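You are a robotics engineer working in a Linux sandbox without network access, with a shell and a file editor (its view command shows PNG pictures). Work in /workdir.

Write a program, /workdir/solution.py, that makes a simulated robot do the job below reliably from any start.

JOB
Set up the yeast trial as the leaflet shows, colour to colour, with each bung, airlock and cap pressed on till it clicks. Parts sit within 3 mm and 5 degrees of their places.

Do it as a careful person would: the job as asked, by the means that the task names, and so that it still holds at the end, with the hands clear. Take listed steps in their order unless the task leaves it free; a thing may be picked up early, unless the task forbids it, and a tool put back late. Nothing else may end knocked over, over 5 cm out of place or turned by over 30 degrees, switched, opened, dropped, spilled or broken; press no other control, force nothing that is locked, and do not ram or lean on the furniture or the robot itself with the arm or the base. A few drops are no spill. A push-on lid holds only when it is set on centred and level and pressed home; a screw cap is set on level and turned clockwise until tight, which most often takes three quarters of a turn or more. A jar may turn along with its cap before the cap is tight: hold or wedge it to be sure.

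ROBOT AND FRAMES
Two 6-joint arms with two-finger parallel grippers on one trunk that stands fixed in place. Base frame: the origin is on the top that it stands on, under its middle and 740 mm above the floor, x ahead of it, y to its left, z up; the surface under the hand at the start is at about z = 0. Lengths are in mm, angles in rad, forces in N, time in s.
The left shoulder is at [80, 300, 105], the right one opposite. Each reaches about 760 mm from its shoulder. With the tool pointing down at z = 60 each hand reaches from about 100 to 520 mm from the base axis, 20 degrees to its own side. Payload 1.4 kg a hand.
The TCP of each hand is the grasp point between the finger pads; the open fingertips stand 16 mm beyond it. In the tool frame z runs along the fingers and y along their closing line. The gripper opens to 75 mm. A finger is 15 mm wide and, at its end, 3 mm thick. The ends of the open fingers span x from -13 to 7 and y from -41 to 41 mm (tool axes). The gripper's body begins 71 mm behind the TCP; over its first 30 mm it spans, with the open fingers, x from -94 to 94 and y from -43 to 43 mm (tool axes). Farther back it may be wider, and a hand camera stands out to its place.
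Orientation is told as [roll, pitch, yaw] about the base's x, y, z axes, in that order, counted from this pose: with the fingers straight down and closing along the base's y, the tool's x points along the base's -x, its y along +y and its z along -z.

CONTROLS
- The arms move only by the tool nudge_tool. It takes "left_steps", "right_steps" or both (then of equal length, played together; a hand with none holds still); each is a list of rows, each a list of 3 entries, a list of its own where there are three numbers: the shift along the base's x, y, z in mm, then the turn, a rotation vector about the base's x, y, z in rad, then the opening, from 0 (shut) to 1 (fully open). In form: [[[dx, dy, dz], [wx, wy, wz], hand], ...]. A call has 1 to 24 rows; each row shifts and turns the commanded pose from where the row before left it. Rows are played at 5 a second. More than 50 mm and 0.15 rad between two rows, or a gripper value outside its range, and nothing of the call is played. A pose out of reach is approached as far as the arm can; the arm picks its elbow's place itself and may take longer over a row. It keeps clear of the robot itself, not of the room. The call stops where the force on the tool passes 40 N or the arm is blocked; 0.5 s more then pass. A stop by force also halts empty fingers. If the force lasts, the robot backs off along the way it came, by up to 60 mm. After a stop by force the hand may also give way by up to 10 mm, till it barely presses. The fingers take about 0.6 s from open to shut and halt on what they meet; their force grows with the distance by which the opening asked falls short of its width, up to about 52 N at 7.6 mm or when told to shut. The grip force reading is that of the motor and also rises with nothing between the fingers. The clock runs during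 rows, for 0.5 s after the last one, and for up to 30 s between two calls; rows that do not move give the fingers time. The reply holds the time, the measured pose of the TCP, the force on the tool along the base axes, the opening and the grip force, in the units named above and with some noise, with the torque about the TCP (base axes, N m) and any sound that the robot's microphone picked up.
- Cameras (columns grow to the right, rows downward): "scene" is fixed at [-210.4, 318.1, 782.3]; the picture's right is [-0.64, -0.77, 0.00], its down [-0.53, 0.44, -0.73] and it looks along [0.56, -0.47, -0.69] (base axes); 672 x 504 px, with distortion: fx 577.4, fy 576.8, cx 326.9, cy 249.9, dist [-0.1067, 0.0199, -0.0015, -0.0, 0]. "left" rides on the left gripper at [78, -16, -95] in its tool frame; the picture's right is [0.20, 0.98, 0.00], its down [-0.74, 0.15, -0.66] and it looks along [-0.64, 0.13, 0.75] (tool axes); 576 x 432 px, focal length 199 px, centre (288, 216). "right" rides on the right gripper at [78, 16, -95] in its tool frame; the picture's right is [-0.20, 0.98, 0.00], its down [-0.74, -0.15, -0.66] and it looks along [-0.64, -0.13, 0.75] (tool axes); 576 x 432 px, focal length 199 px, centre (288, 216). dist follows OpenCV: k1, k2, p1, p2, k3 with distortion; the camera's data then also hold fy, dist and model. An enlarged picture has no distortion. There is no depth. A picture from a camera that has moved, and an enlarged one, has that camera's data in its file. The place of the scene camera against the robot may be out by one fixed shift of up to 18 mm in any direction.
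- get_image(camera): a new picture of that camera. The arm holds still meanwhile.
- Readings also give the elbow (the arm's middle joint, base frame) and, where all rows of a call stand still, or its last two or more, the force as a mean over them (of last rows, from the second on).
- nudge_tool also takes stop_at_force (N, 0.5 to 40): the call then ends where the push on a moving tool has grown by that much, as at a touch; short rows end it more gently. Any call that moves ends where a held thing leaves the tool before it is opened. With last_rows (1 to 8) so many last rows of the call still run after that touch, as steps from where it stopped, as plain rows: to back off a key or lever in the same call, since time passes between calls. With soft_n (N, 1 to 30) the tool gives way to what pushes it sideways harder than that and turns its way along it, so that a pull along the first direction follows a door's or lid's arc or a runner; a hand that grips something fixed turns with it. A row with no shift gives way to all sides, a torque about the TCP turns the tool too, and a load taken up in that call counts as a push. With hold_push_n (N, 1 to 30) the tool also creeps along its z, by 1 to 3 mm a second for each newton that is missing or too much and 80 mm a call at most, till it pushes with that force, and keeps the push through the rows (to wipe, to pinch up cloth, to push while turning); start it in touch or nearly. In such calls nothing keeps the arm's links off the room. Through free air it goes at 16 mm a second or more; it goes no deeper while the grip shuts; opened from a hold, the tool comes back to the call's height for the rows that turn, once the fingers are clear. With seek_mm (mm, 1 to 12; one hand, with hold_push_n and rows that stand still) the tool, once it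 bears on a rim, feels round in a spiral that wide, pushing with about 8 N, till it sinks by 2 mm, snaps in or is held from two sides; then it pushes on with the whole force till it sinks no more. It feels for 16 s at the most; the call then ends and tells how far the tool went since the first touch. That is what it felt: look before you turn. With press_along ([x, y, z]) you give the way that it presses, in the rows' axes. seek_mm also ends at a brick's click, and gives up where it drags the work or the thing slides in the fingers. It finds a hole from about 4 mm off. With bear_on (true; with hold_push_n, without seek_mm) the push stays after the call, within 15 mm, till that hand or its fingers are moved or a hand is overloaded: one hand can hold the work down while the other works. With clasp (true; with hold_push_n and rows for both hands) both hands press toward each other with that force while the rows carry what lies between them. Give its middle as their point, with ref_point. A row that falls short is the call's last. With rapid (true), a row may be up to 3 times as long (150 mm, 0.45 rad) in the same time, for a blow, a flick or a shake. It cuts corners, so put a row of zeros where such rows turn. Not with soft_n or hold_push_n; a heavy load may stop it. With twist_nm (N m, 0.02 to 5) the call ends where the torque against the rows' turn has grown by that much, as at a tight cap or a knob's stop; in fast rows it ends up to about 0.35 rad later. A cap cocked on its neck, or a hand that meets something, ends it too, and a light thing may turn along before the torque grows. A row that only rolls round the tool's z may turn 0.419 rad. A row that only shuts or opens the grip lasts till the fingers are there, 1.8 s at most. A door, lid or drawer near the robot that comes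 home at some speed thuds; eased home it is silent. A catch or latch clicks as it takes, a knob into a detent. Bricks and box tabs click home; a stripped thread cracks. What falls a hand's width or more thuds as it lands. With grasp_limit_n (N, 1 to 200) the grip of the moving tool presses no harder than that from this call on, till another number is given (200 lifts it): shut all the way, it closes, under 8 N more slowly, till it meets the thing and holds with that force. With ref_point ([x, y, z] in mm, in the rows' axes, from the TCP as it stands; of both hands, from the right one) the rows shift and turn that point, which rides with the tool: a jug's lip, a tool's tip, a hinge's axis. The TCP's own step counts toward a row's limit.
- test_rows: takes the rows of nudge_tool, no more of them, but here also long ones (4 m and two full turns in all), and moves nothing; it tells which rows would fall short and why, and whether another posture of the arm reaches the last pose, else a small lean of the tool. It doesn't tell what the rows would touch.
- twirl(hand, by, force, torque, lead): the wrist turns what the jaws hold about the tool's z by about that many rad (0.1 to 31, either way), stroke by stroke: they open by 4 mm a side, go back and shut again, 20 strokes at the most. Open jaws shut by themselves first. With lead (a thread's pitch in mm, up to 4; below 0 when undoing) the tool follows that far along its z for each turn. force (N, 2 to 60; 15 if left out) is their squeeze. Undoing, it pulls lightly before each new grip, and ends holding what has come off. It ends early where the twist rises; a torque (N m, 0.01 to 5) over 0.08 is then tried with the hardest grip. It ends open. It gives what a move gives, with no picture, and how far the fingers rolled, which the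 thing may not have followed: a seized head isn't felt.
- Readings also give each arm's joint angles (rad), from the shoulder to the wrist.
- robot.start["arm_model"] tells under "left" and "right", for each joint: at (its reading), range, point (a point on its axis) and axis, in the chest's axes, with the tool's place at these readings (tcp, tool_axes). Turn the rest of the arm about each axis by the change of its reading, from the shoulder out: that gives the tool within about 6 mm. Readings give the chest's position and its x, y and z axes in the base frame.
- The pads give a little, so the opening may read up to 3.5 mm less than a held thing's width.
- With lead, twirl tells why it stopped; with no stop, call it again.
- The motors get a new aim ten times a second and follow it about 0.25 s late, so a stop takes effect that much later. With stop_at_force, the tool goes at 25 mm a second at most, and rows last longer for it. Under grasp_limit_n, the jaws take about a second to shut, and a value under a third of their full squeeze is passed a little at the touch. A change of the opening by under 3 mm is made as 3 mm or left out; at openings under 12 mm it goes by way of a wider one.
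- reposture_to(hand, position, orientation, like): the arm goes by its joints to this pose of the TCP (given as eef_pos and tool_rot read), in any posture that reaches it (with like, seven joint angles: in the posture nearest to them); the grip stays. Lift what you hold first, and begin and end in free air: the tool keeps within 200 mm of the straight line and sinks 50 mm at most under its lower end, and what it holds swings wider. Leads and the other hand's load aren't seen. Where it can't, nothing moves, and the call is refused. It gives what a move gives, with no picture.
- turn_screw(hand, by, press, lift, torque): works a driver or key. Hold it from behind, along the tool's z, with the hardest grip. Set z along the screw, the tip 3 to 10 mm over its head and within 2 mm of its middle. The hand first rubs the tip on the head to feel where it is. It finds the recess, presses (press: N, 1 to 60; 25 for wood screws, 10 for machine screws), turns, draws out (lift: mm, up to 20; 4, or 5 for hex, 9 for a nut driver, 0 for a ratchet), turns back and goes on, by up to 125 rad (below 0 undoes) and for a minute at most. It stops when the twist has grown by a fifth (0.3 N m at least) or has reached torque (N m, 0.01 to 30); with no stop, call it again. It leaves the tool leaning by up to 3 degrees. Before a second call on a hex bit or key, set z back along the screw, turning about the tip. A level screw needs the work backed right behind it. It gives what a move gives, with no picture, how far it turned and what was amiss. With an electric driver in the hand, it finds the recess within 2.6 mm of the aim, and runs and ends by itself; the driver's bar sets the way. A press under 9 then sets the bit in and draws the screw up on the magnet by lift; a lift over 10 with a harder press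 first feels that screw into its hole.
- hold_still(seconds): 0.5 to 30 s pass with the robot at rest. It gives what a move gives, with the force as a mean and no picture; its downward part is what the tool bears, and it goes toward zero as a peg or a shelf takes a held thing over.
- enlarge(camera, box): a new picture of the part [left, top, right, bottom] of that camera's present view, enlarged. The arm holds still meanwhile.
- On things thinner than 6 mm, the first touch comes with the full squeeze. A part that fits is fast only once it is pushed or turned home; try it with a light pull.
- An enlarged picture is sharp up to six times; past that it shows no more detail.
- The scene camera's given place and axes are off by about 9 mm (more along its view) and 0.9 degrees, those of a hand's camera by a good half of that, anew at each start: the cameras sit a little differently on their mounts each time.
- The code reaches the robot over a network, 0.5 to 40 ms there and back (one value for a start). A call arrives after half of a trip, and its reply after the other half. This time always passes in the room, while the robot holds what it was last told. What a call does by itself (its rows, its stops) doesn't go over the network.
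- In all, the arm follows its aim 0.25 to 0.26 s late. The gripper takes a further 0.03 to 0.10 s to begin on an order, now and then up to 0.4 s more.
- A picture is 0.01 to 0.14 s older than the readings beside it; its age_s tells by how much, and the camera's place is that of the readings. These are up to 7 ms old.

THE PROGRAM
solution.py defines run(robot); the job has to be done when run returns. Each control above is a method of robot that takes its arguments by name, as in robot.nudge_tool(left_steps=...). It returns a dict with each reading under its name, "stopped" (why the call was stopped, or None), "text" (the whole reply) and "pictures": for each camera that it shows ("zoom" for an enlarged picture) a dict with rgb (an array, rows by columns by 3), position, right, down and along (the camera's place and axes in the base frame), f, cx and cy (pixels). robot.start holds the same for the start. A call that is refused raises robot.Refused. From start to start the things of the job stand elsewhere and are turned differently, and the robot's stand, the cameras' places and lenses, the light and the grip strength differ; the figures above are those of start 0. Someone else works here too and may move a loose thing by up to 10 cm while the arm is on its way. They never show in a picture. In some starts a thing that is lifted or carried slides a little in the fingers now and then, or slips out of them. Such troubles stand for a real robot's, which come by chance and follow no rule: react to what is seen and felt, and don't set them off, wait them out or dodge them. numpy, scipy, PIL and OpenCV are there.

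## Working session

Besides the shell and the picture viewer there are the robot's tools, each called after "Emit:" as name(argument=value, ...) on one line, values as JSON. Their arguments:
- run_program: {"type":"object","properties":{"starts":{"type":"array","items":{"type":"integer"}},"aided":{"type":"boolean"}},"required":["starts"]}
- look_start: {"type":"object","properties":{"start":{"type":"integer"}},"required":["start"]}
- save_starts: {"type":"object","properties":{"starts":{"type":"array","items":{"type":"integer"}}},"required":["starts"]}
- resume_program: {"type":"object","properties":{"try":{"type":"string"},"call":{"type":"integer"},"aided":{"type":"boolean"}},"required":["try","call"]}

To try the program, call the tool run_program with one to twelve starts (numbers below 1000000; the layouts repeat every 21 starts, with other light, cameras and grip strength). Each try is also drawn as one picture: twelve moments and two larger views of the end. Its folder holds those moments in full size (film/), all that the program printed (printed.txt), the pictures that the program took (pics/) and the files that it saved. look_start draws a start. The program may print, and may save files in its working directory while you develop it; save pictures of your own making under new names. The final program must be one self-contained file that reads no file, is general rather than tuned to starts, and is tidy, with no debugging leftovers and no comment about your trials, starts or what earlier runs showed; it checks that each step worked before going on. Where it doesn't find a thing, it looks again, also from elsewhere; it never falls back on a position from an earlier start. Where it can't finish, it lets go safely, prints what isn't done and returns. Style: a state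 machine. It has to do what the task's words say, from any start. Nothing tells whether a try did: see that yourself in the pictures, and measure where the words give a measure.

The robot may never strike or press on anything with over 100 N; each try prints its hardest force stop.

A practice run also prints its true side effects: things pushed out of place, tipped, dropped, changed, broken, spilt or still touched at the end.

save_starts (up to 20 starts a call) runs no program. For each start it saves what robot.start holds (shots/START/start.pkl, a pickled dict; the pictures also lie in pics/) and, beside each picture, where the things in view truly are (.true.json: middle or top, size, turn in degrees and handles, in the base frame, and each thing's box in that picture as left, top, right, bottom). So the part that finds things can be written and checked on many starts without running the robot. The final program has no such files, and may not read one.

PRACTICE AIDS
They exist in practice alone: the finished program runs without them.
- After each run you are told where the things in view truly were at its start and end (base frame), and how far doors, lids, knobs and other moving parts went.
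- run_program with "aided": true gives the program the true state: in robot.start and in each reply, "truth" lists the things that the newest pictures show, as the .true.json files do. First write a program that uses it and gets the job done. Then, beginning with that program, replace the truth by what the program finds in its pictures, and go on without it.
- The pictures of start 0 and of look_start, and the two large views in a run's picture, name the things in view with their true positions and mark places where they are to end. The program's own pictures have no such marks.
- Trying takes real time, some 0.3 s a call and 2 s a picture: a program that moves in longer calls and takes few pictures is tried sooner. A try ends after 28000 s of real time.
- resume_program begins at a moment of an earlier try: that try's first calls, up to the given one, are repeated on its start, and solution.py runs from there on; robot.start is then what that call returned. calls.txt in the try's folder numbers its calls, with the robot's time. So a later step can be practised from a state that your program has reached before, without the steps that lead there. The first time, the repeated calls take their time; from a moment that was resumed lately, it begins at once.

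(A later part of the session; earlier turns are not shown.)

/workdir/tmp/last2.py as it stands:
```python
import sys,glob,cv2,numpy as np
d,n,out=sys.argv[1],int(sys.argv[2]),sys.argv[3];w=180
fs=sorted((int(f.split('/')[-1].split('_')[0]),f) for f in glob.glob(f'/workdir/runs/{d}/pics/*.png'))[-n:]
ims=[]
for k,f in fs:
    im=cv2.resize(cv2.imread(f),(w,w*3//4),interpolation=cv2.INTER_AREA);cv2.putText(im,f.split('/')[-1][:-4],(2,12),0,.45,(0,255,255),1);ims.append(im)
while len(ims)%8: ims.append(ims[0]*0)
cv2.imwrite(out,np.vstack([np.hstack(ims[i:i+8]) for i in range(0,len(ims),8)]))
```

View /workdir/tmp/rabc.png

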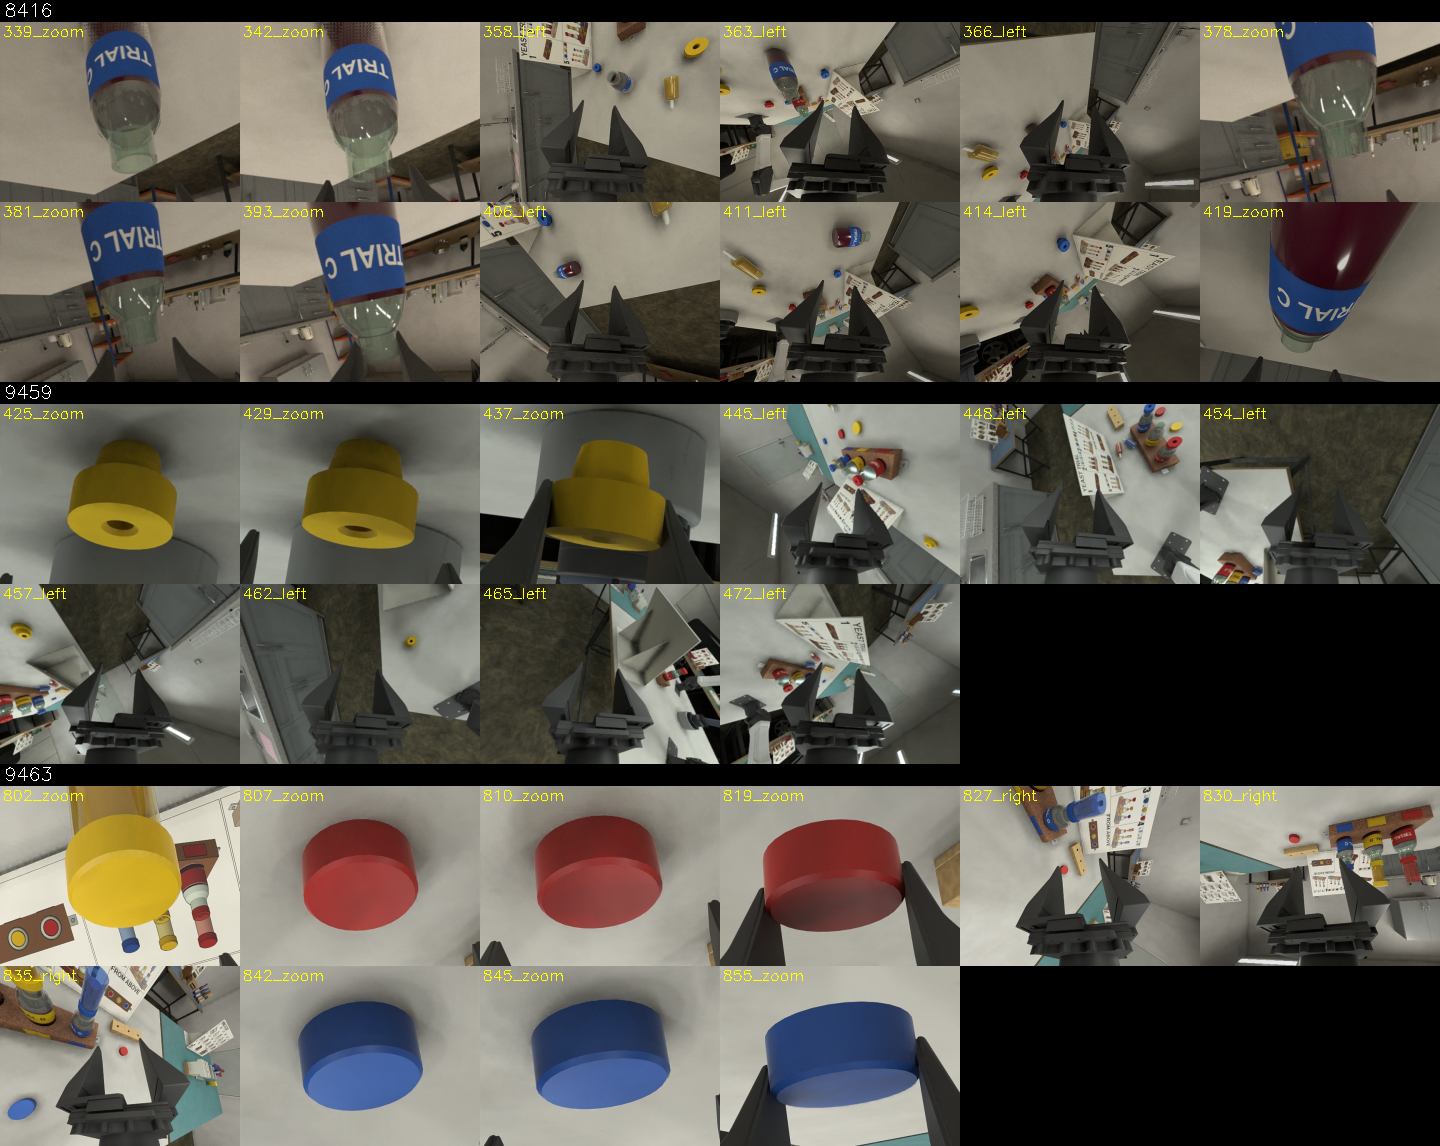

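```bash
cd /workdir && for d in runs/0[3-6]*; do [ -f $d/printed.txt ] && n=$(grep -c -E "stopped on its way|did not come away|not between the fingers" $d/printed.txt); [ "$n" != 0 ] && echo "$(basename $d): $(grep -E 'stopped on its way|did not come away|not between the fingers|measured one|has left|slipp' $d/printed.txt | cut -c1-170 | head -5 | tr '\n' '|')"; done | tail -40; ls -d runs/0[3-6]* | wc -l
```

```text
031_start128: LIFT: the yellow bottle did not come away|
031_start134: CARRY: the left arm was stopped on its way|LIFT: the yellow bottle did not come away|
031_start142: LIFT: the blue bottle did not come away|
031_start144: LIFT: the red bottle did not come away|
032_start152: LIFT: the blue bottle did not come away|CARRY: the left arm was stopped on its way|CARRY: the right arm was stopped on its way|RECOVER: the blue cap is not between the fingers|
032_start155: LIFT: the blue cap is not between the fingers|
032_start161: SEARCH: the right arm was stopped on its way|
039_start187: CARRY: the right arm was stopped on its way|RECOVER: the yellow cap is not between the fingers|CARRY: the left arm was stopped on its way|CARRY: the left arm was stopped on its way|
040_start191: LIFT: the blue bung did not come away|
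040_start205: CARRY: the left arm was stopped on its way|
041_start1096: CARRY: the right arm was stopped on its way|
042_start1030: CARRY: the left arm was stopped on its way|
042_start1052: CARRY: the right arm was stopped on its way|
044_start2100: APPROACH: the right arm was stopped on its way|
044_start2117: LIFT: the blue bottle did not come away|
046_start3163: LIFT: the blue cap did not come away|RECOVER: the blue cap is not between the fingers|
046_start3164: CARRY: the right arm was stopped on its way|
046_start3165: LIFT: the blue bottle did not come away|LIFT: the yellow bottle did not come away|
046_start3166: APPROACH: the right arm was stopped on its way|
046_start3167: CARRY: the right arm was stopped on its way|
047_start4203: CARRY: the right arm was stopped on its way|
047_start4214: LIFT: the red cap did not come away|
047_start4216: LIFT: the yellow bung did not come away|RECOVER: the yellow bung is not between the fingers|
049_start5264: CARRY: the right arm was stopped on its way|
049_start5268: RECOVER: the blue bung is not between the fingers|
052_start6300: CARRY: the right arm was stopped on its way|
052_start6308: LIFT: the blue bottle did not come away|
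054_start7357: LIFT: the blue bung is not between the fingers|
054_start7359: CARRY: the right arm was stopped on its way|
054_start7361: CARRY: the right arm was stopped on its way|
059_start8410: LIFT: the red airlock did not come away|
059_start8413: CARRY: the left arm was stopped on its way|CARRY: the right arm was stopped on its way|CARRY: the left arm was stopped on its way|LIFT: the blue cap did not come away|RECOVER: the blue cap is not between the fingers|
059_start8416: CARRY: the right arm was stopped on its way|
060_start8416: LIFT: the blue bottle did not come away|CARRY: the right arm was stopped on its way|
060_start9459: CARRY: the left arm was stopped on its way|
060_start9463: CARRY: the right arm was stopped on its way|
064_start10508: CARRY: the left arm was stopped on its way|CARRY: the right arm was stopped on its way|
188
```

```bash
cd /workdir && ./py - <<'E'
import cv2,numpy as np,glob
rows=[]
for s in (10500,10502,10507,10514):
    fs=sorted(glob.glob(f'/workdir/runs/064_start{s}/film/*.png'))[-2:]
    ims=[]
    for f in fs:
        im=cv2.imread(f); im=cv2.resize(im,(720,450),interpolation=cv2.INTER_CUBIC)
        cv2.putText(im,f'{s} '+f.split('/')[-1][:-4],(4,18),0,.6,(0,255,255),1); ims.append(im)
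    rows.append(np.hstack(ims))
cv2.imwrite('/workdir/tmp/ends4.png',np.vstack(rows))
E
./py tmp/last2.py 064_start10500 56 tmp/l10500.png
```

```text
(no output)
```

View /workdir/tmp/ends4.png

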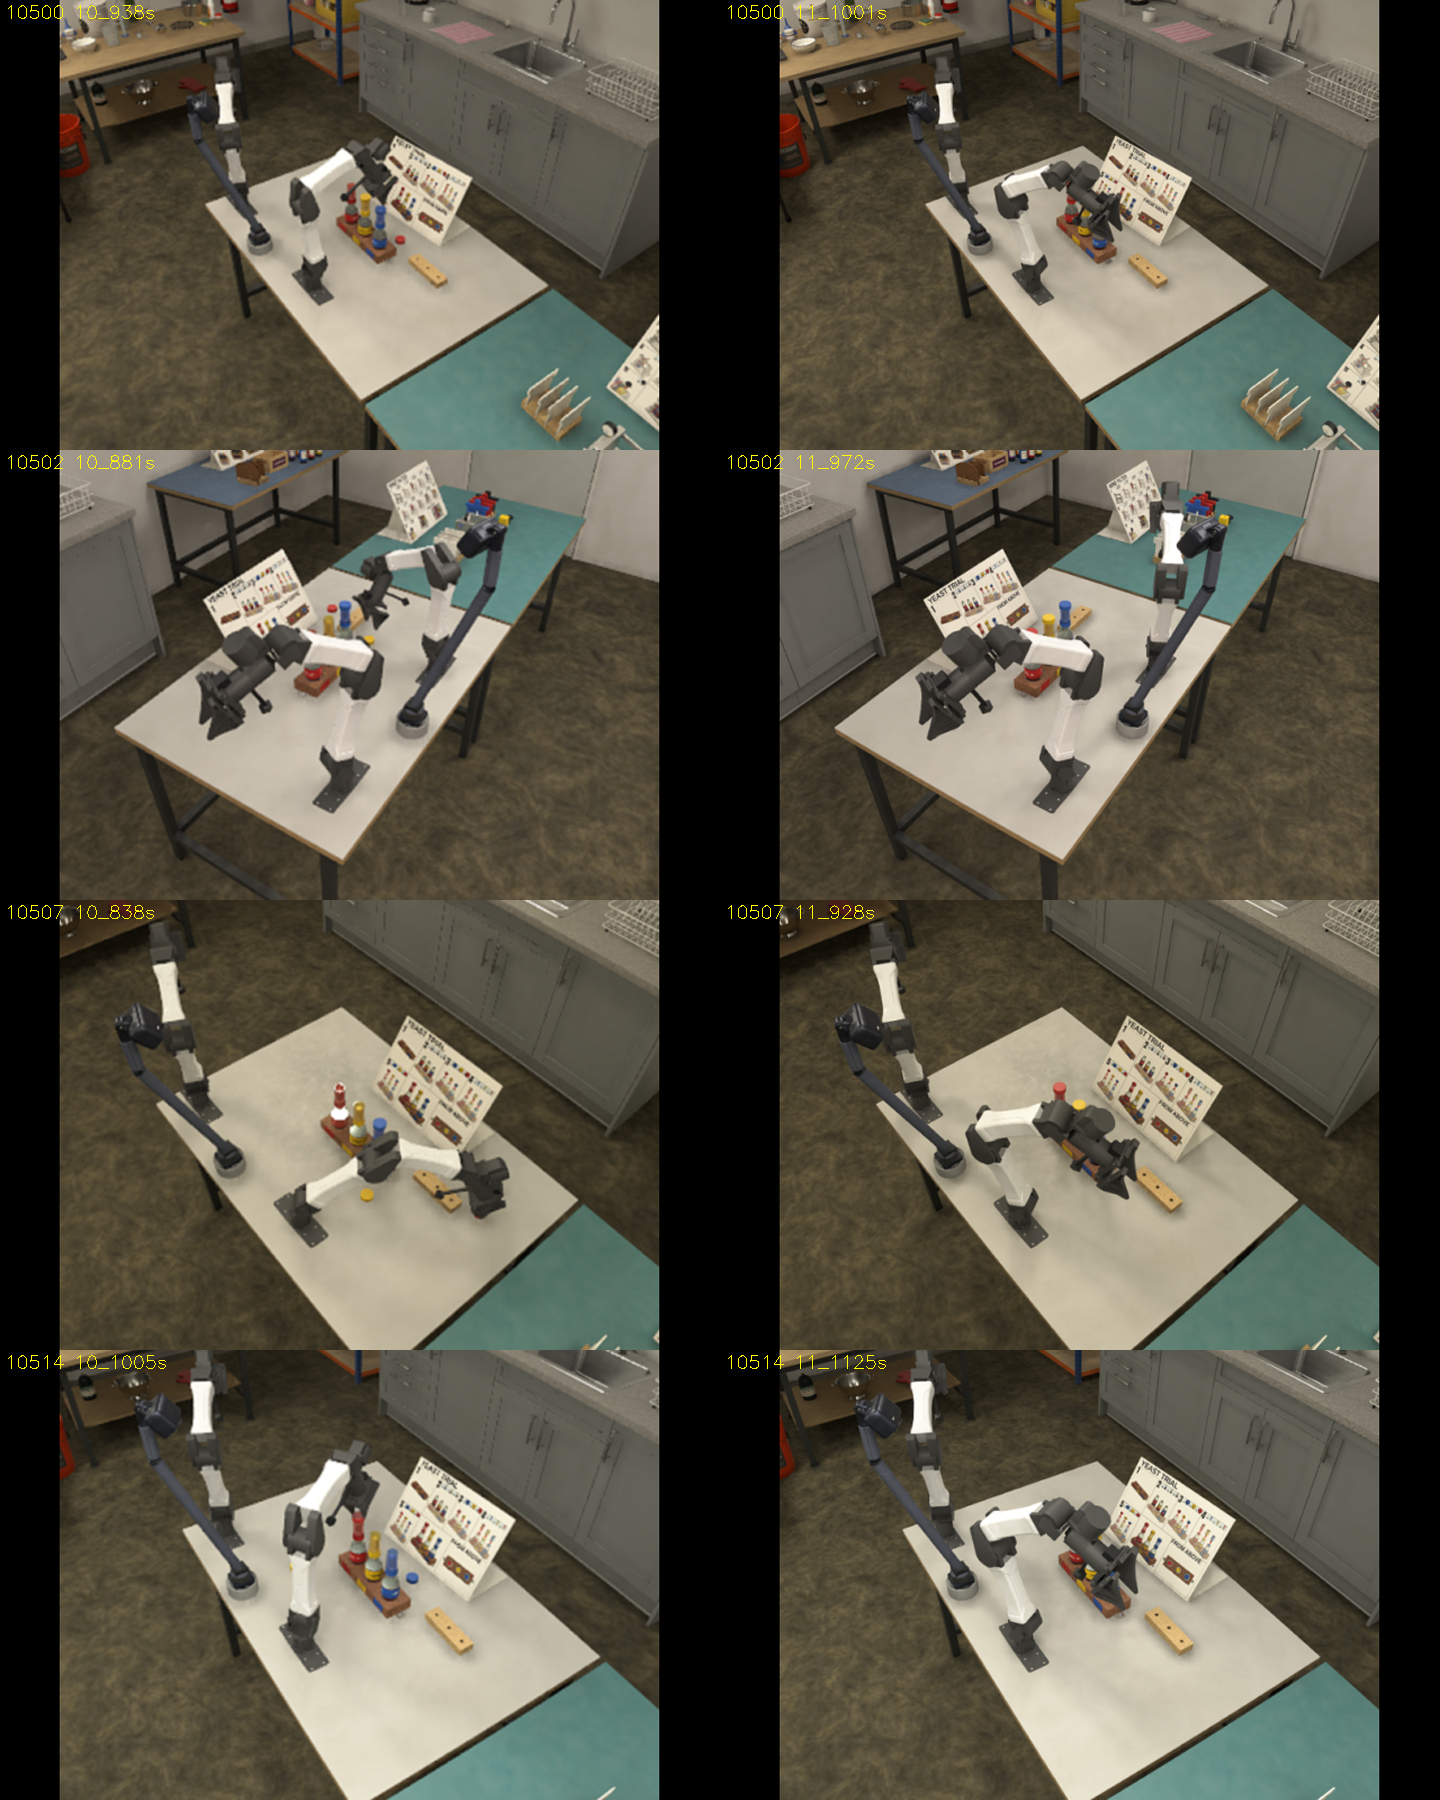

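View /workdir/tmp/l10500.png

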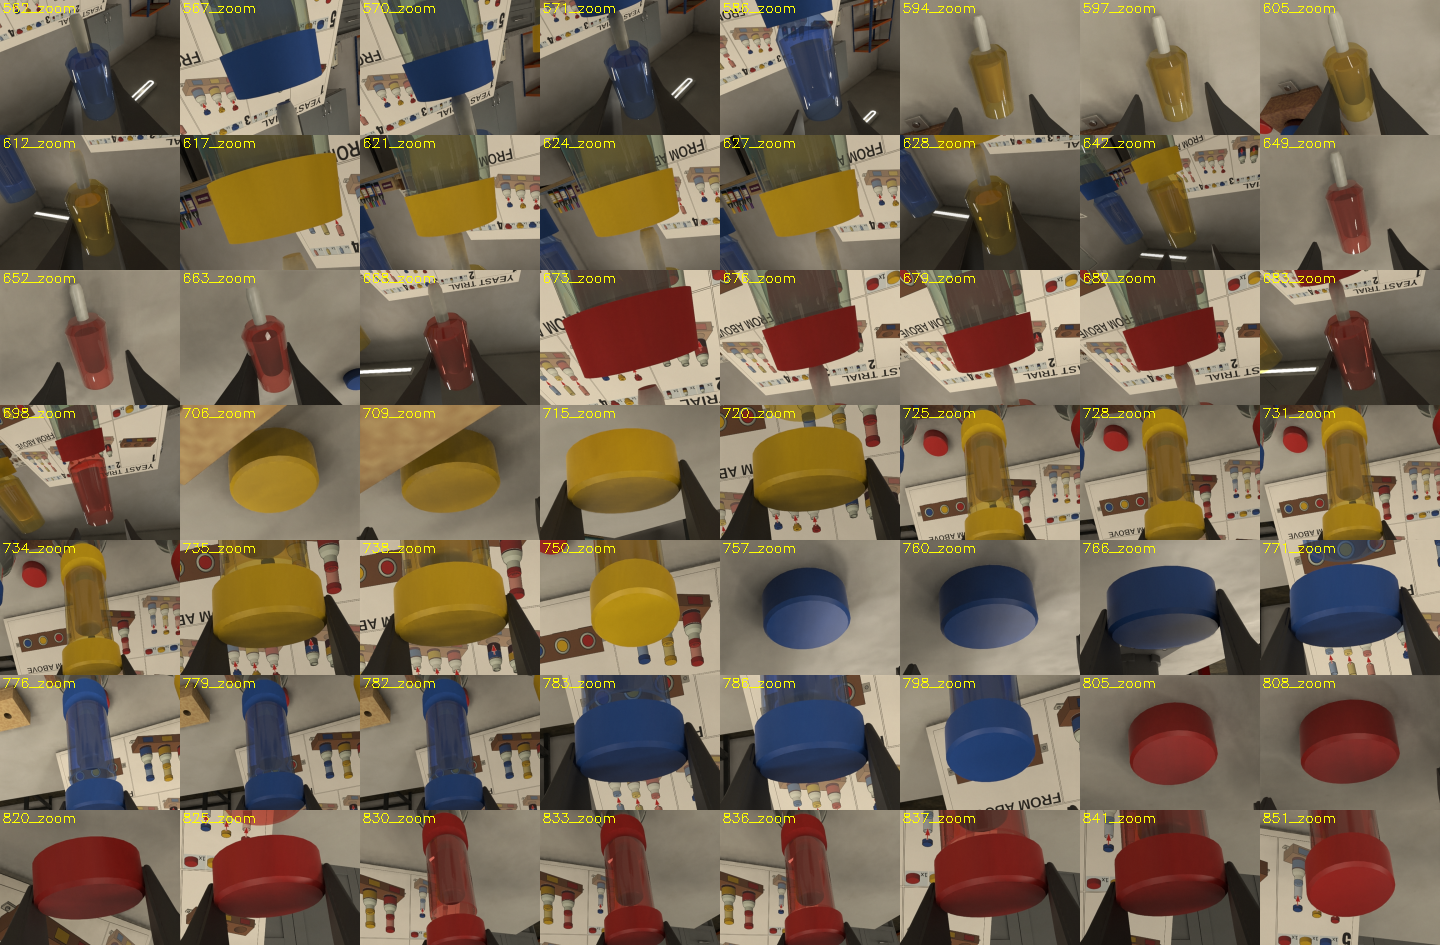

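```bash
cd /workdir && cmp solution.py runs/064_start10517/solution.py && cmp solution.py runs/060_start9458/solution.py && echo "solution.py is the tested build"
```

```text
solution.py is the tested build
```

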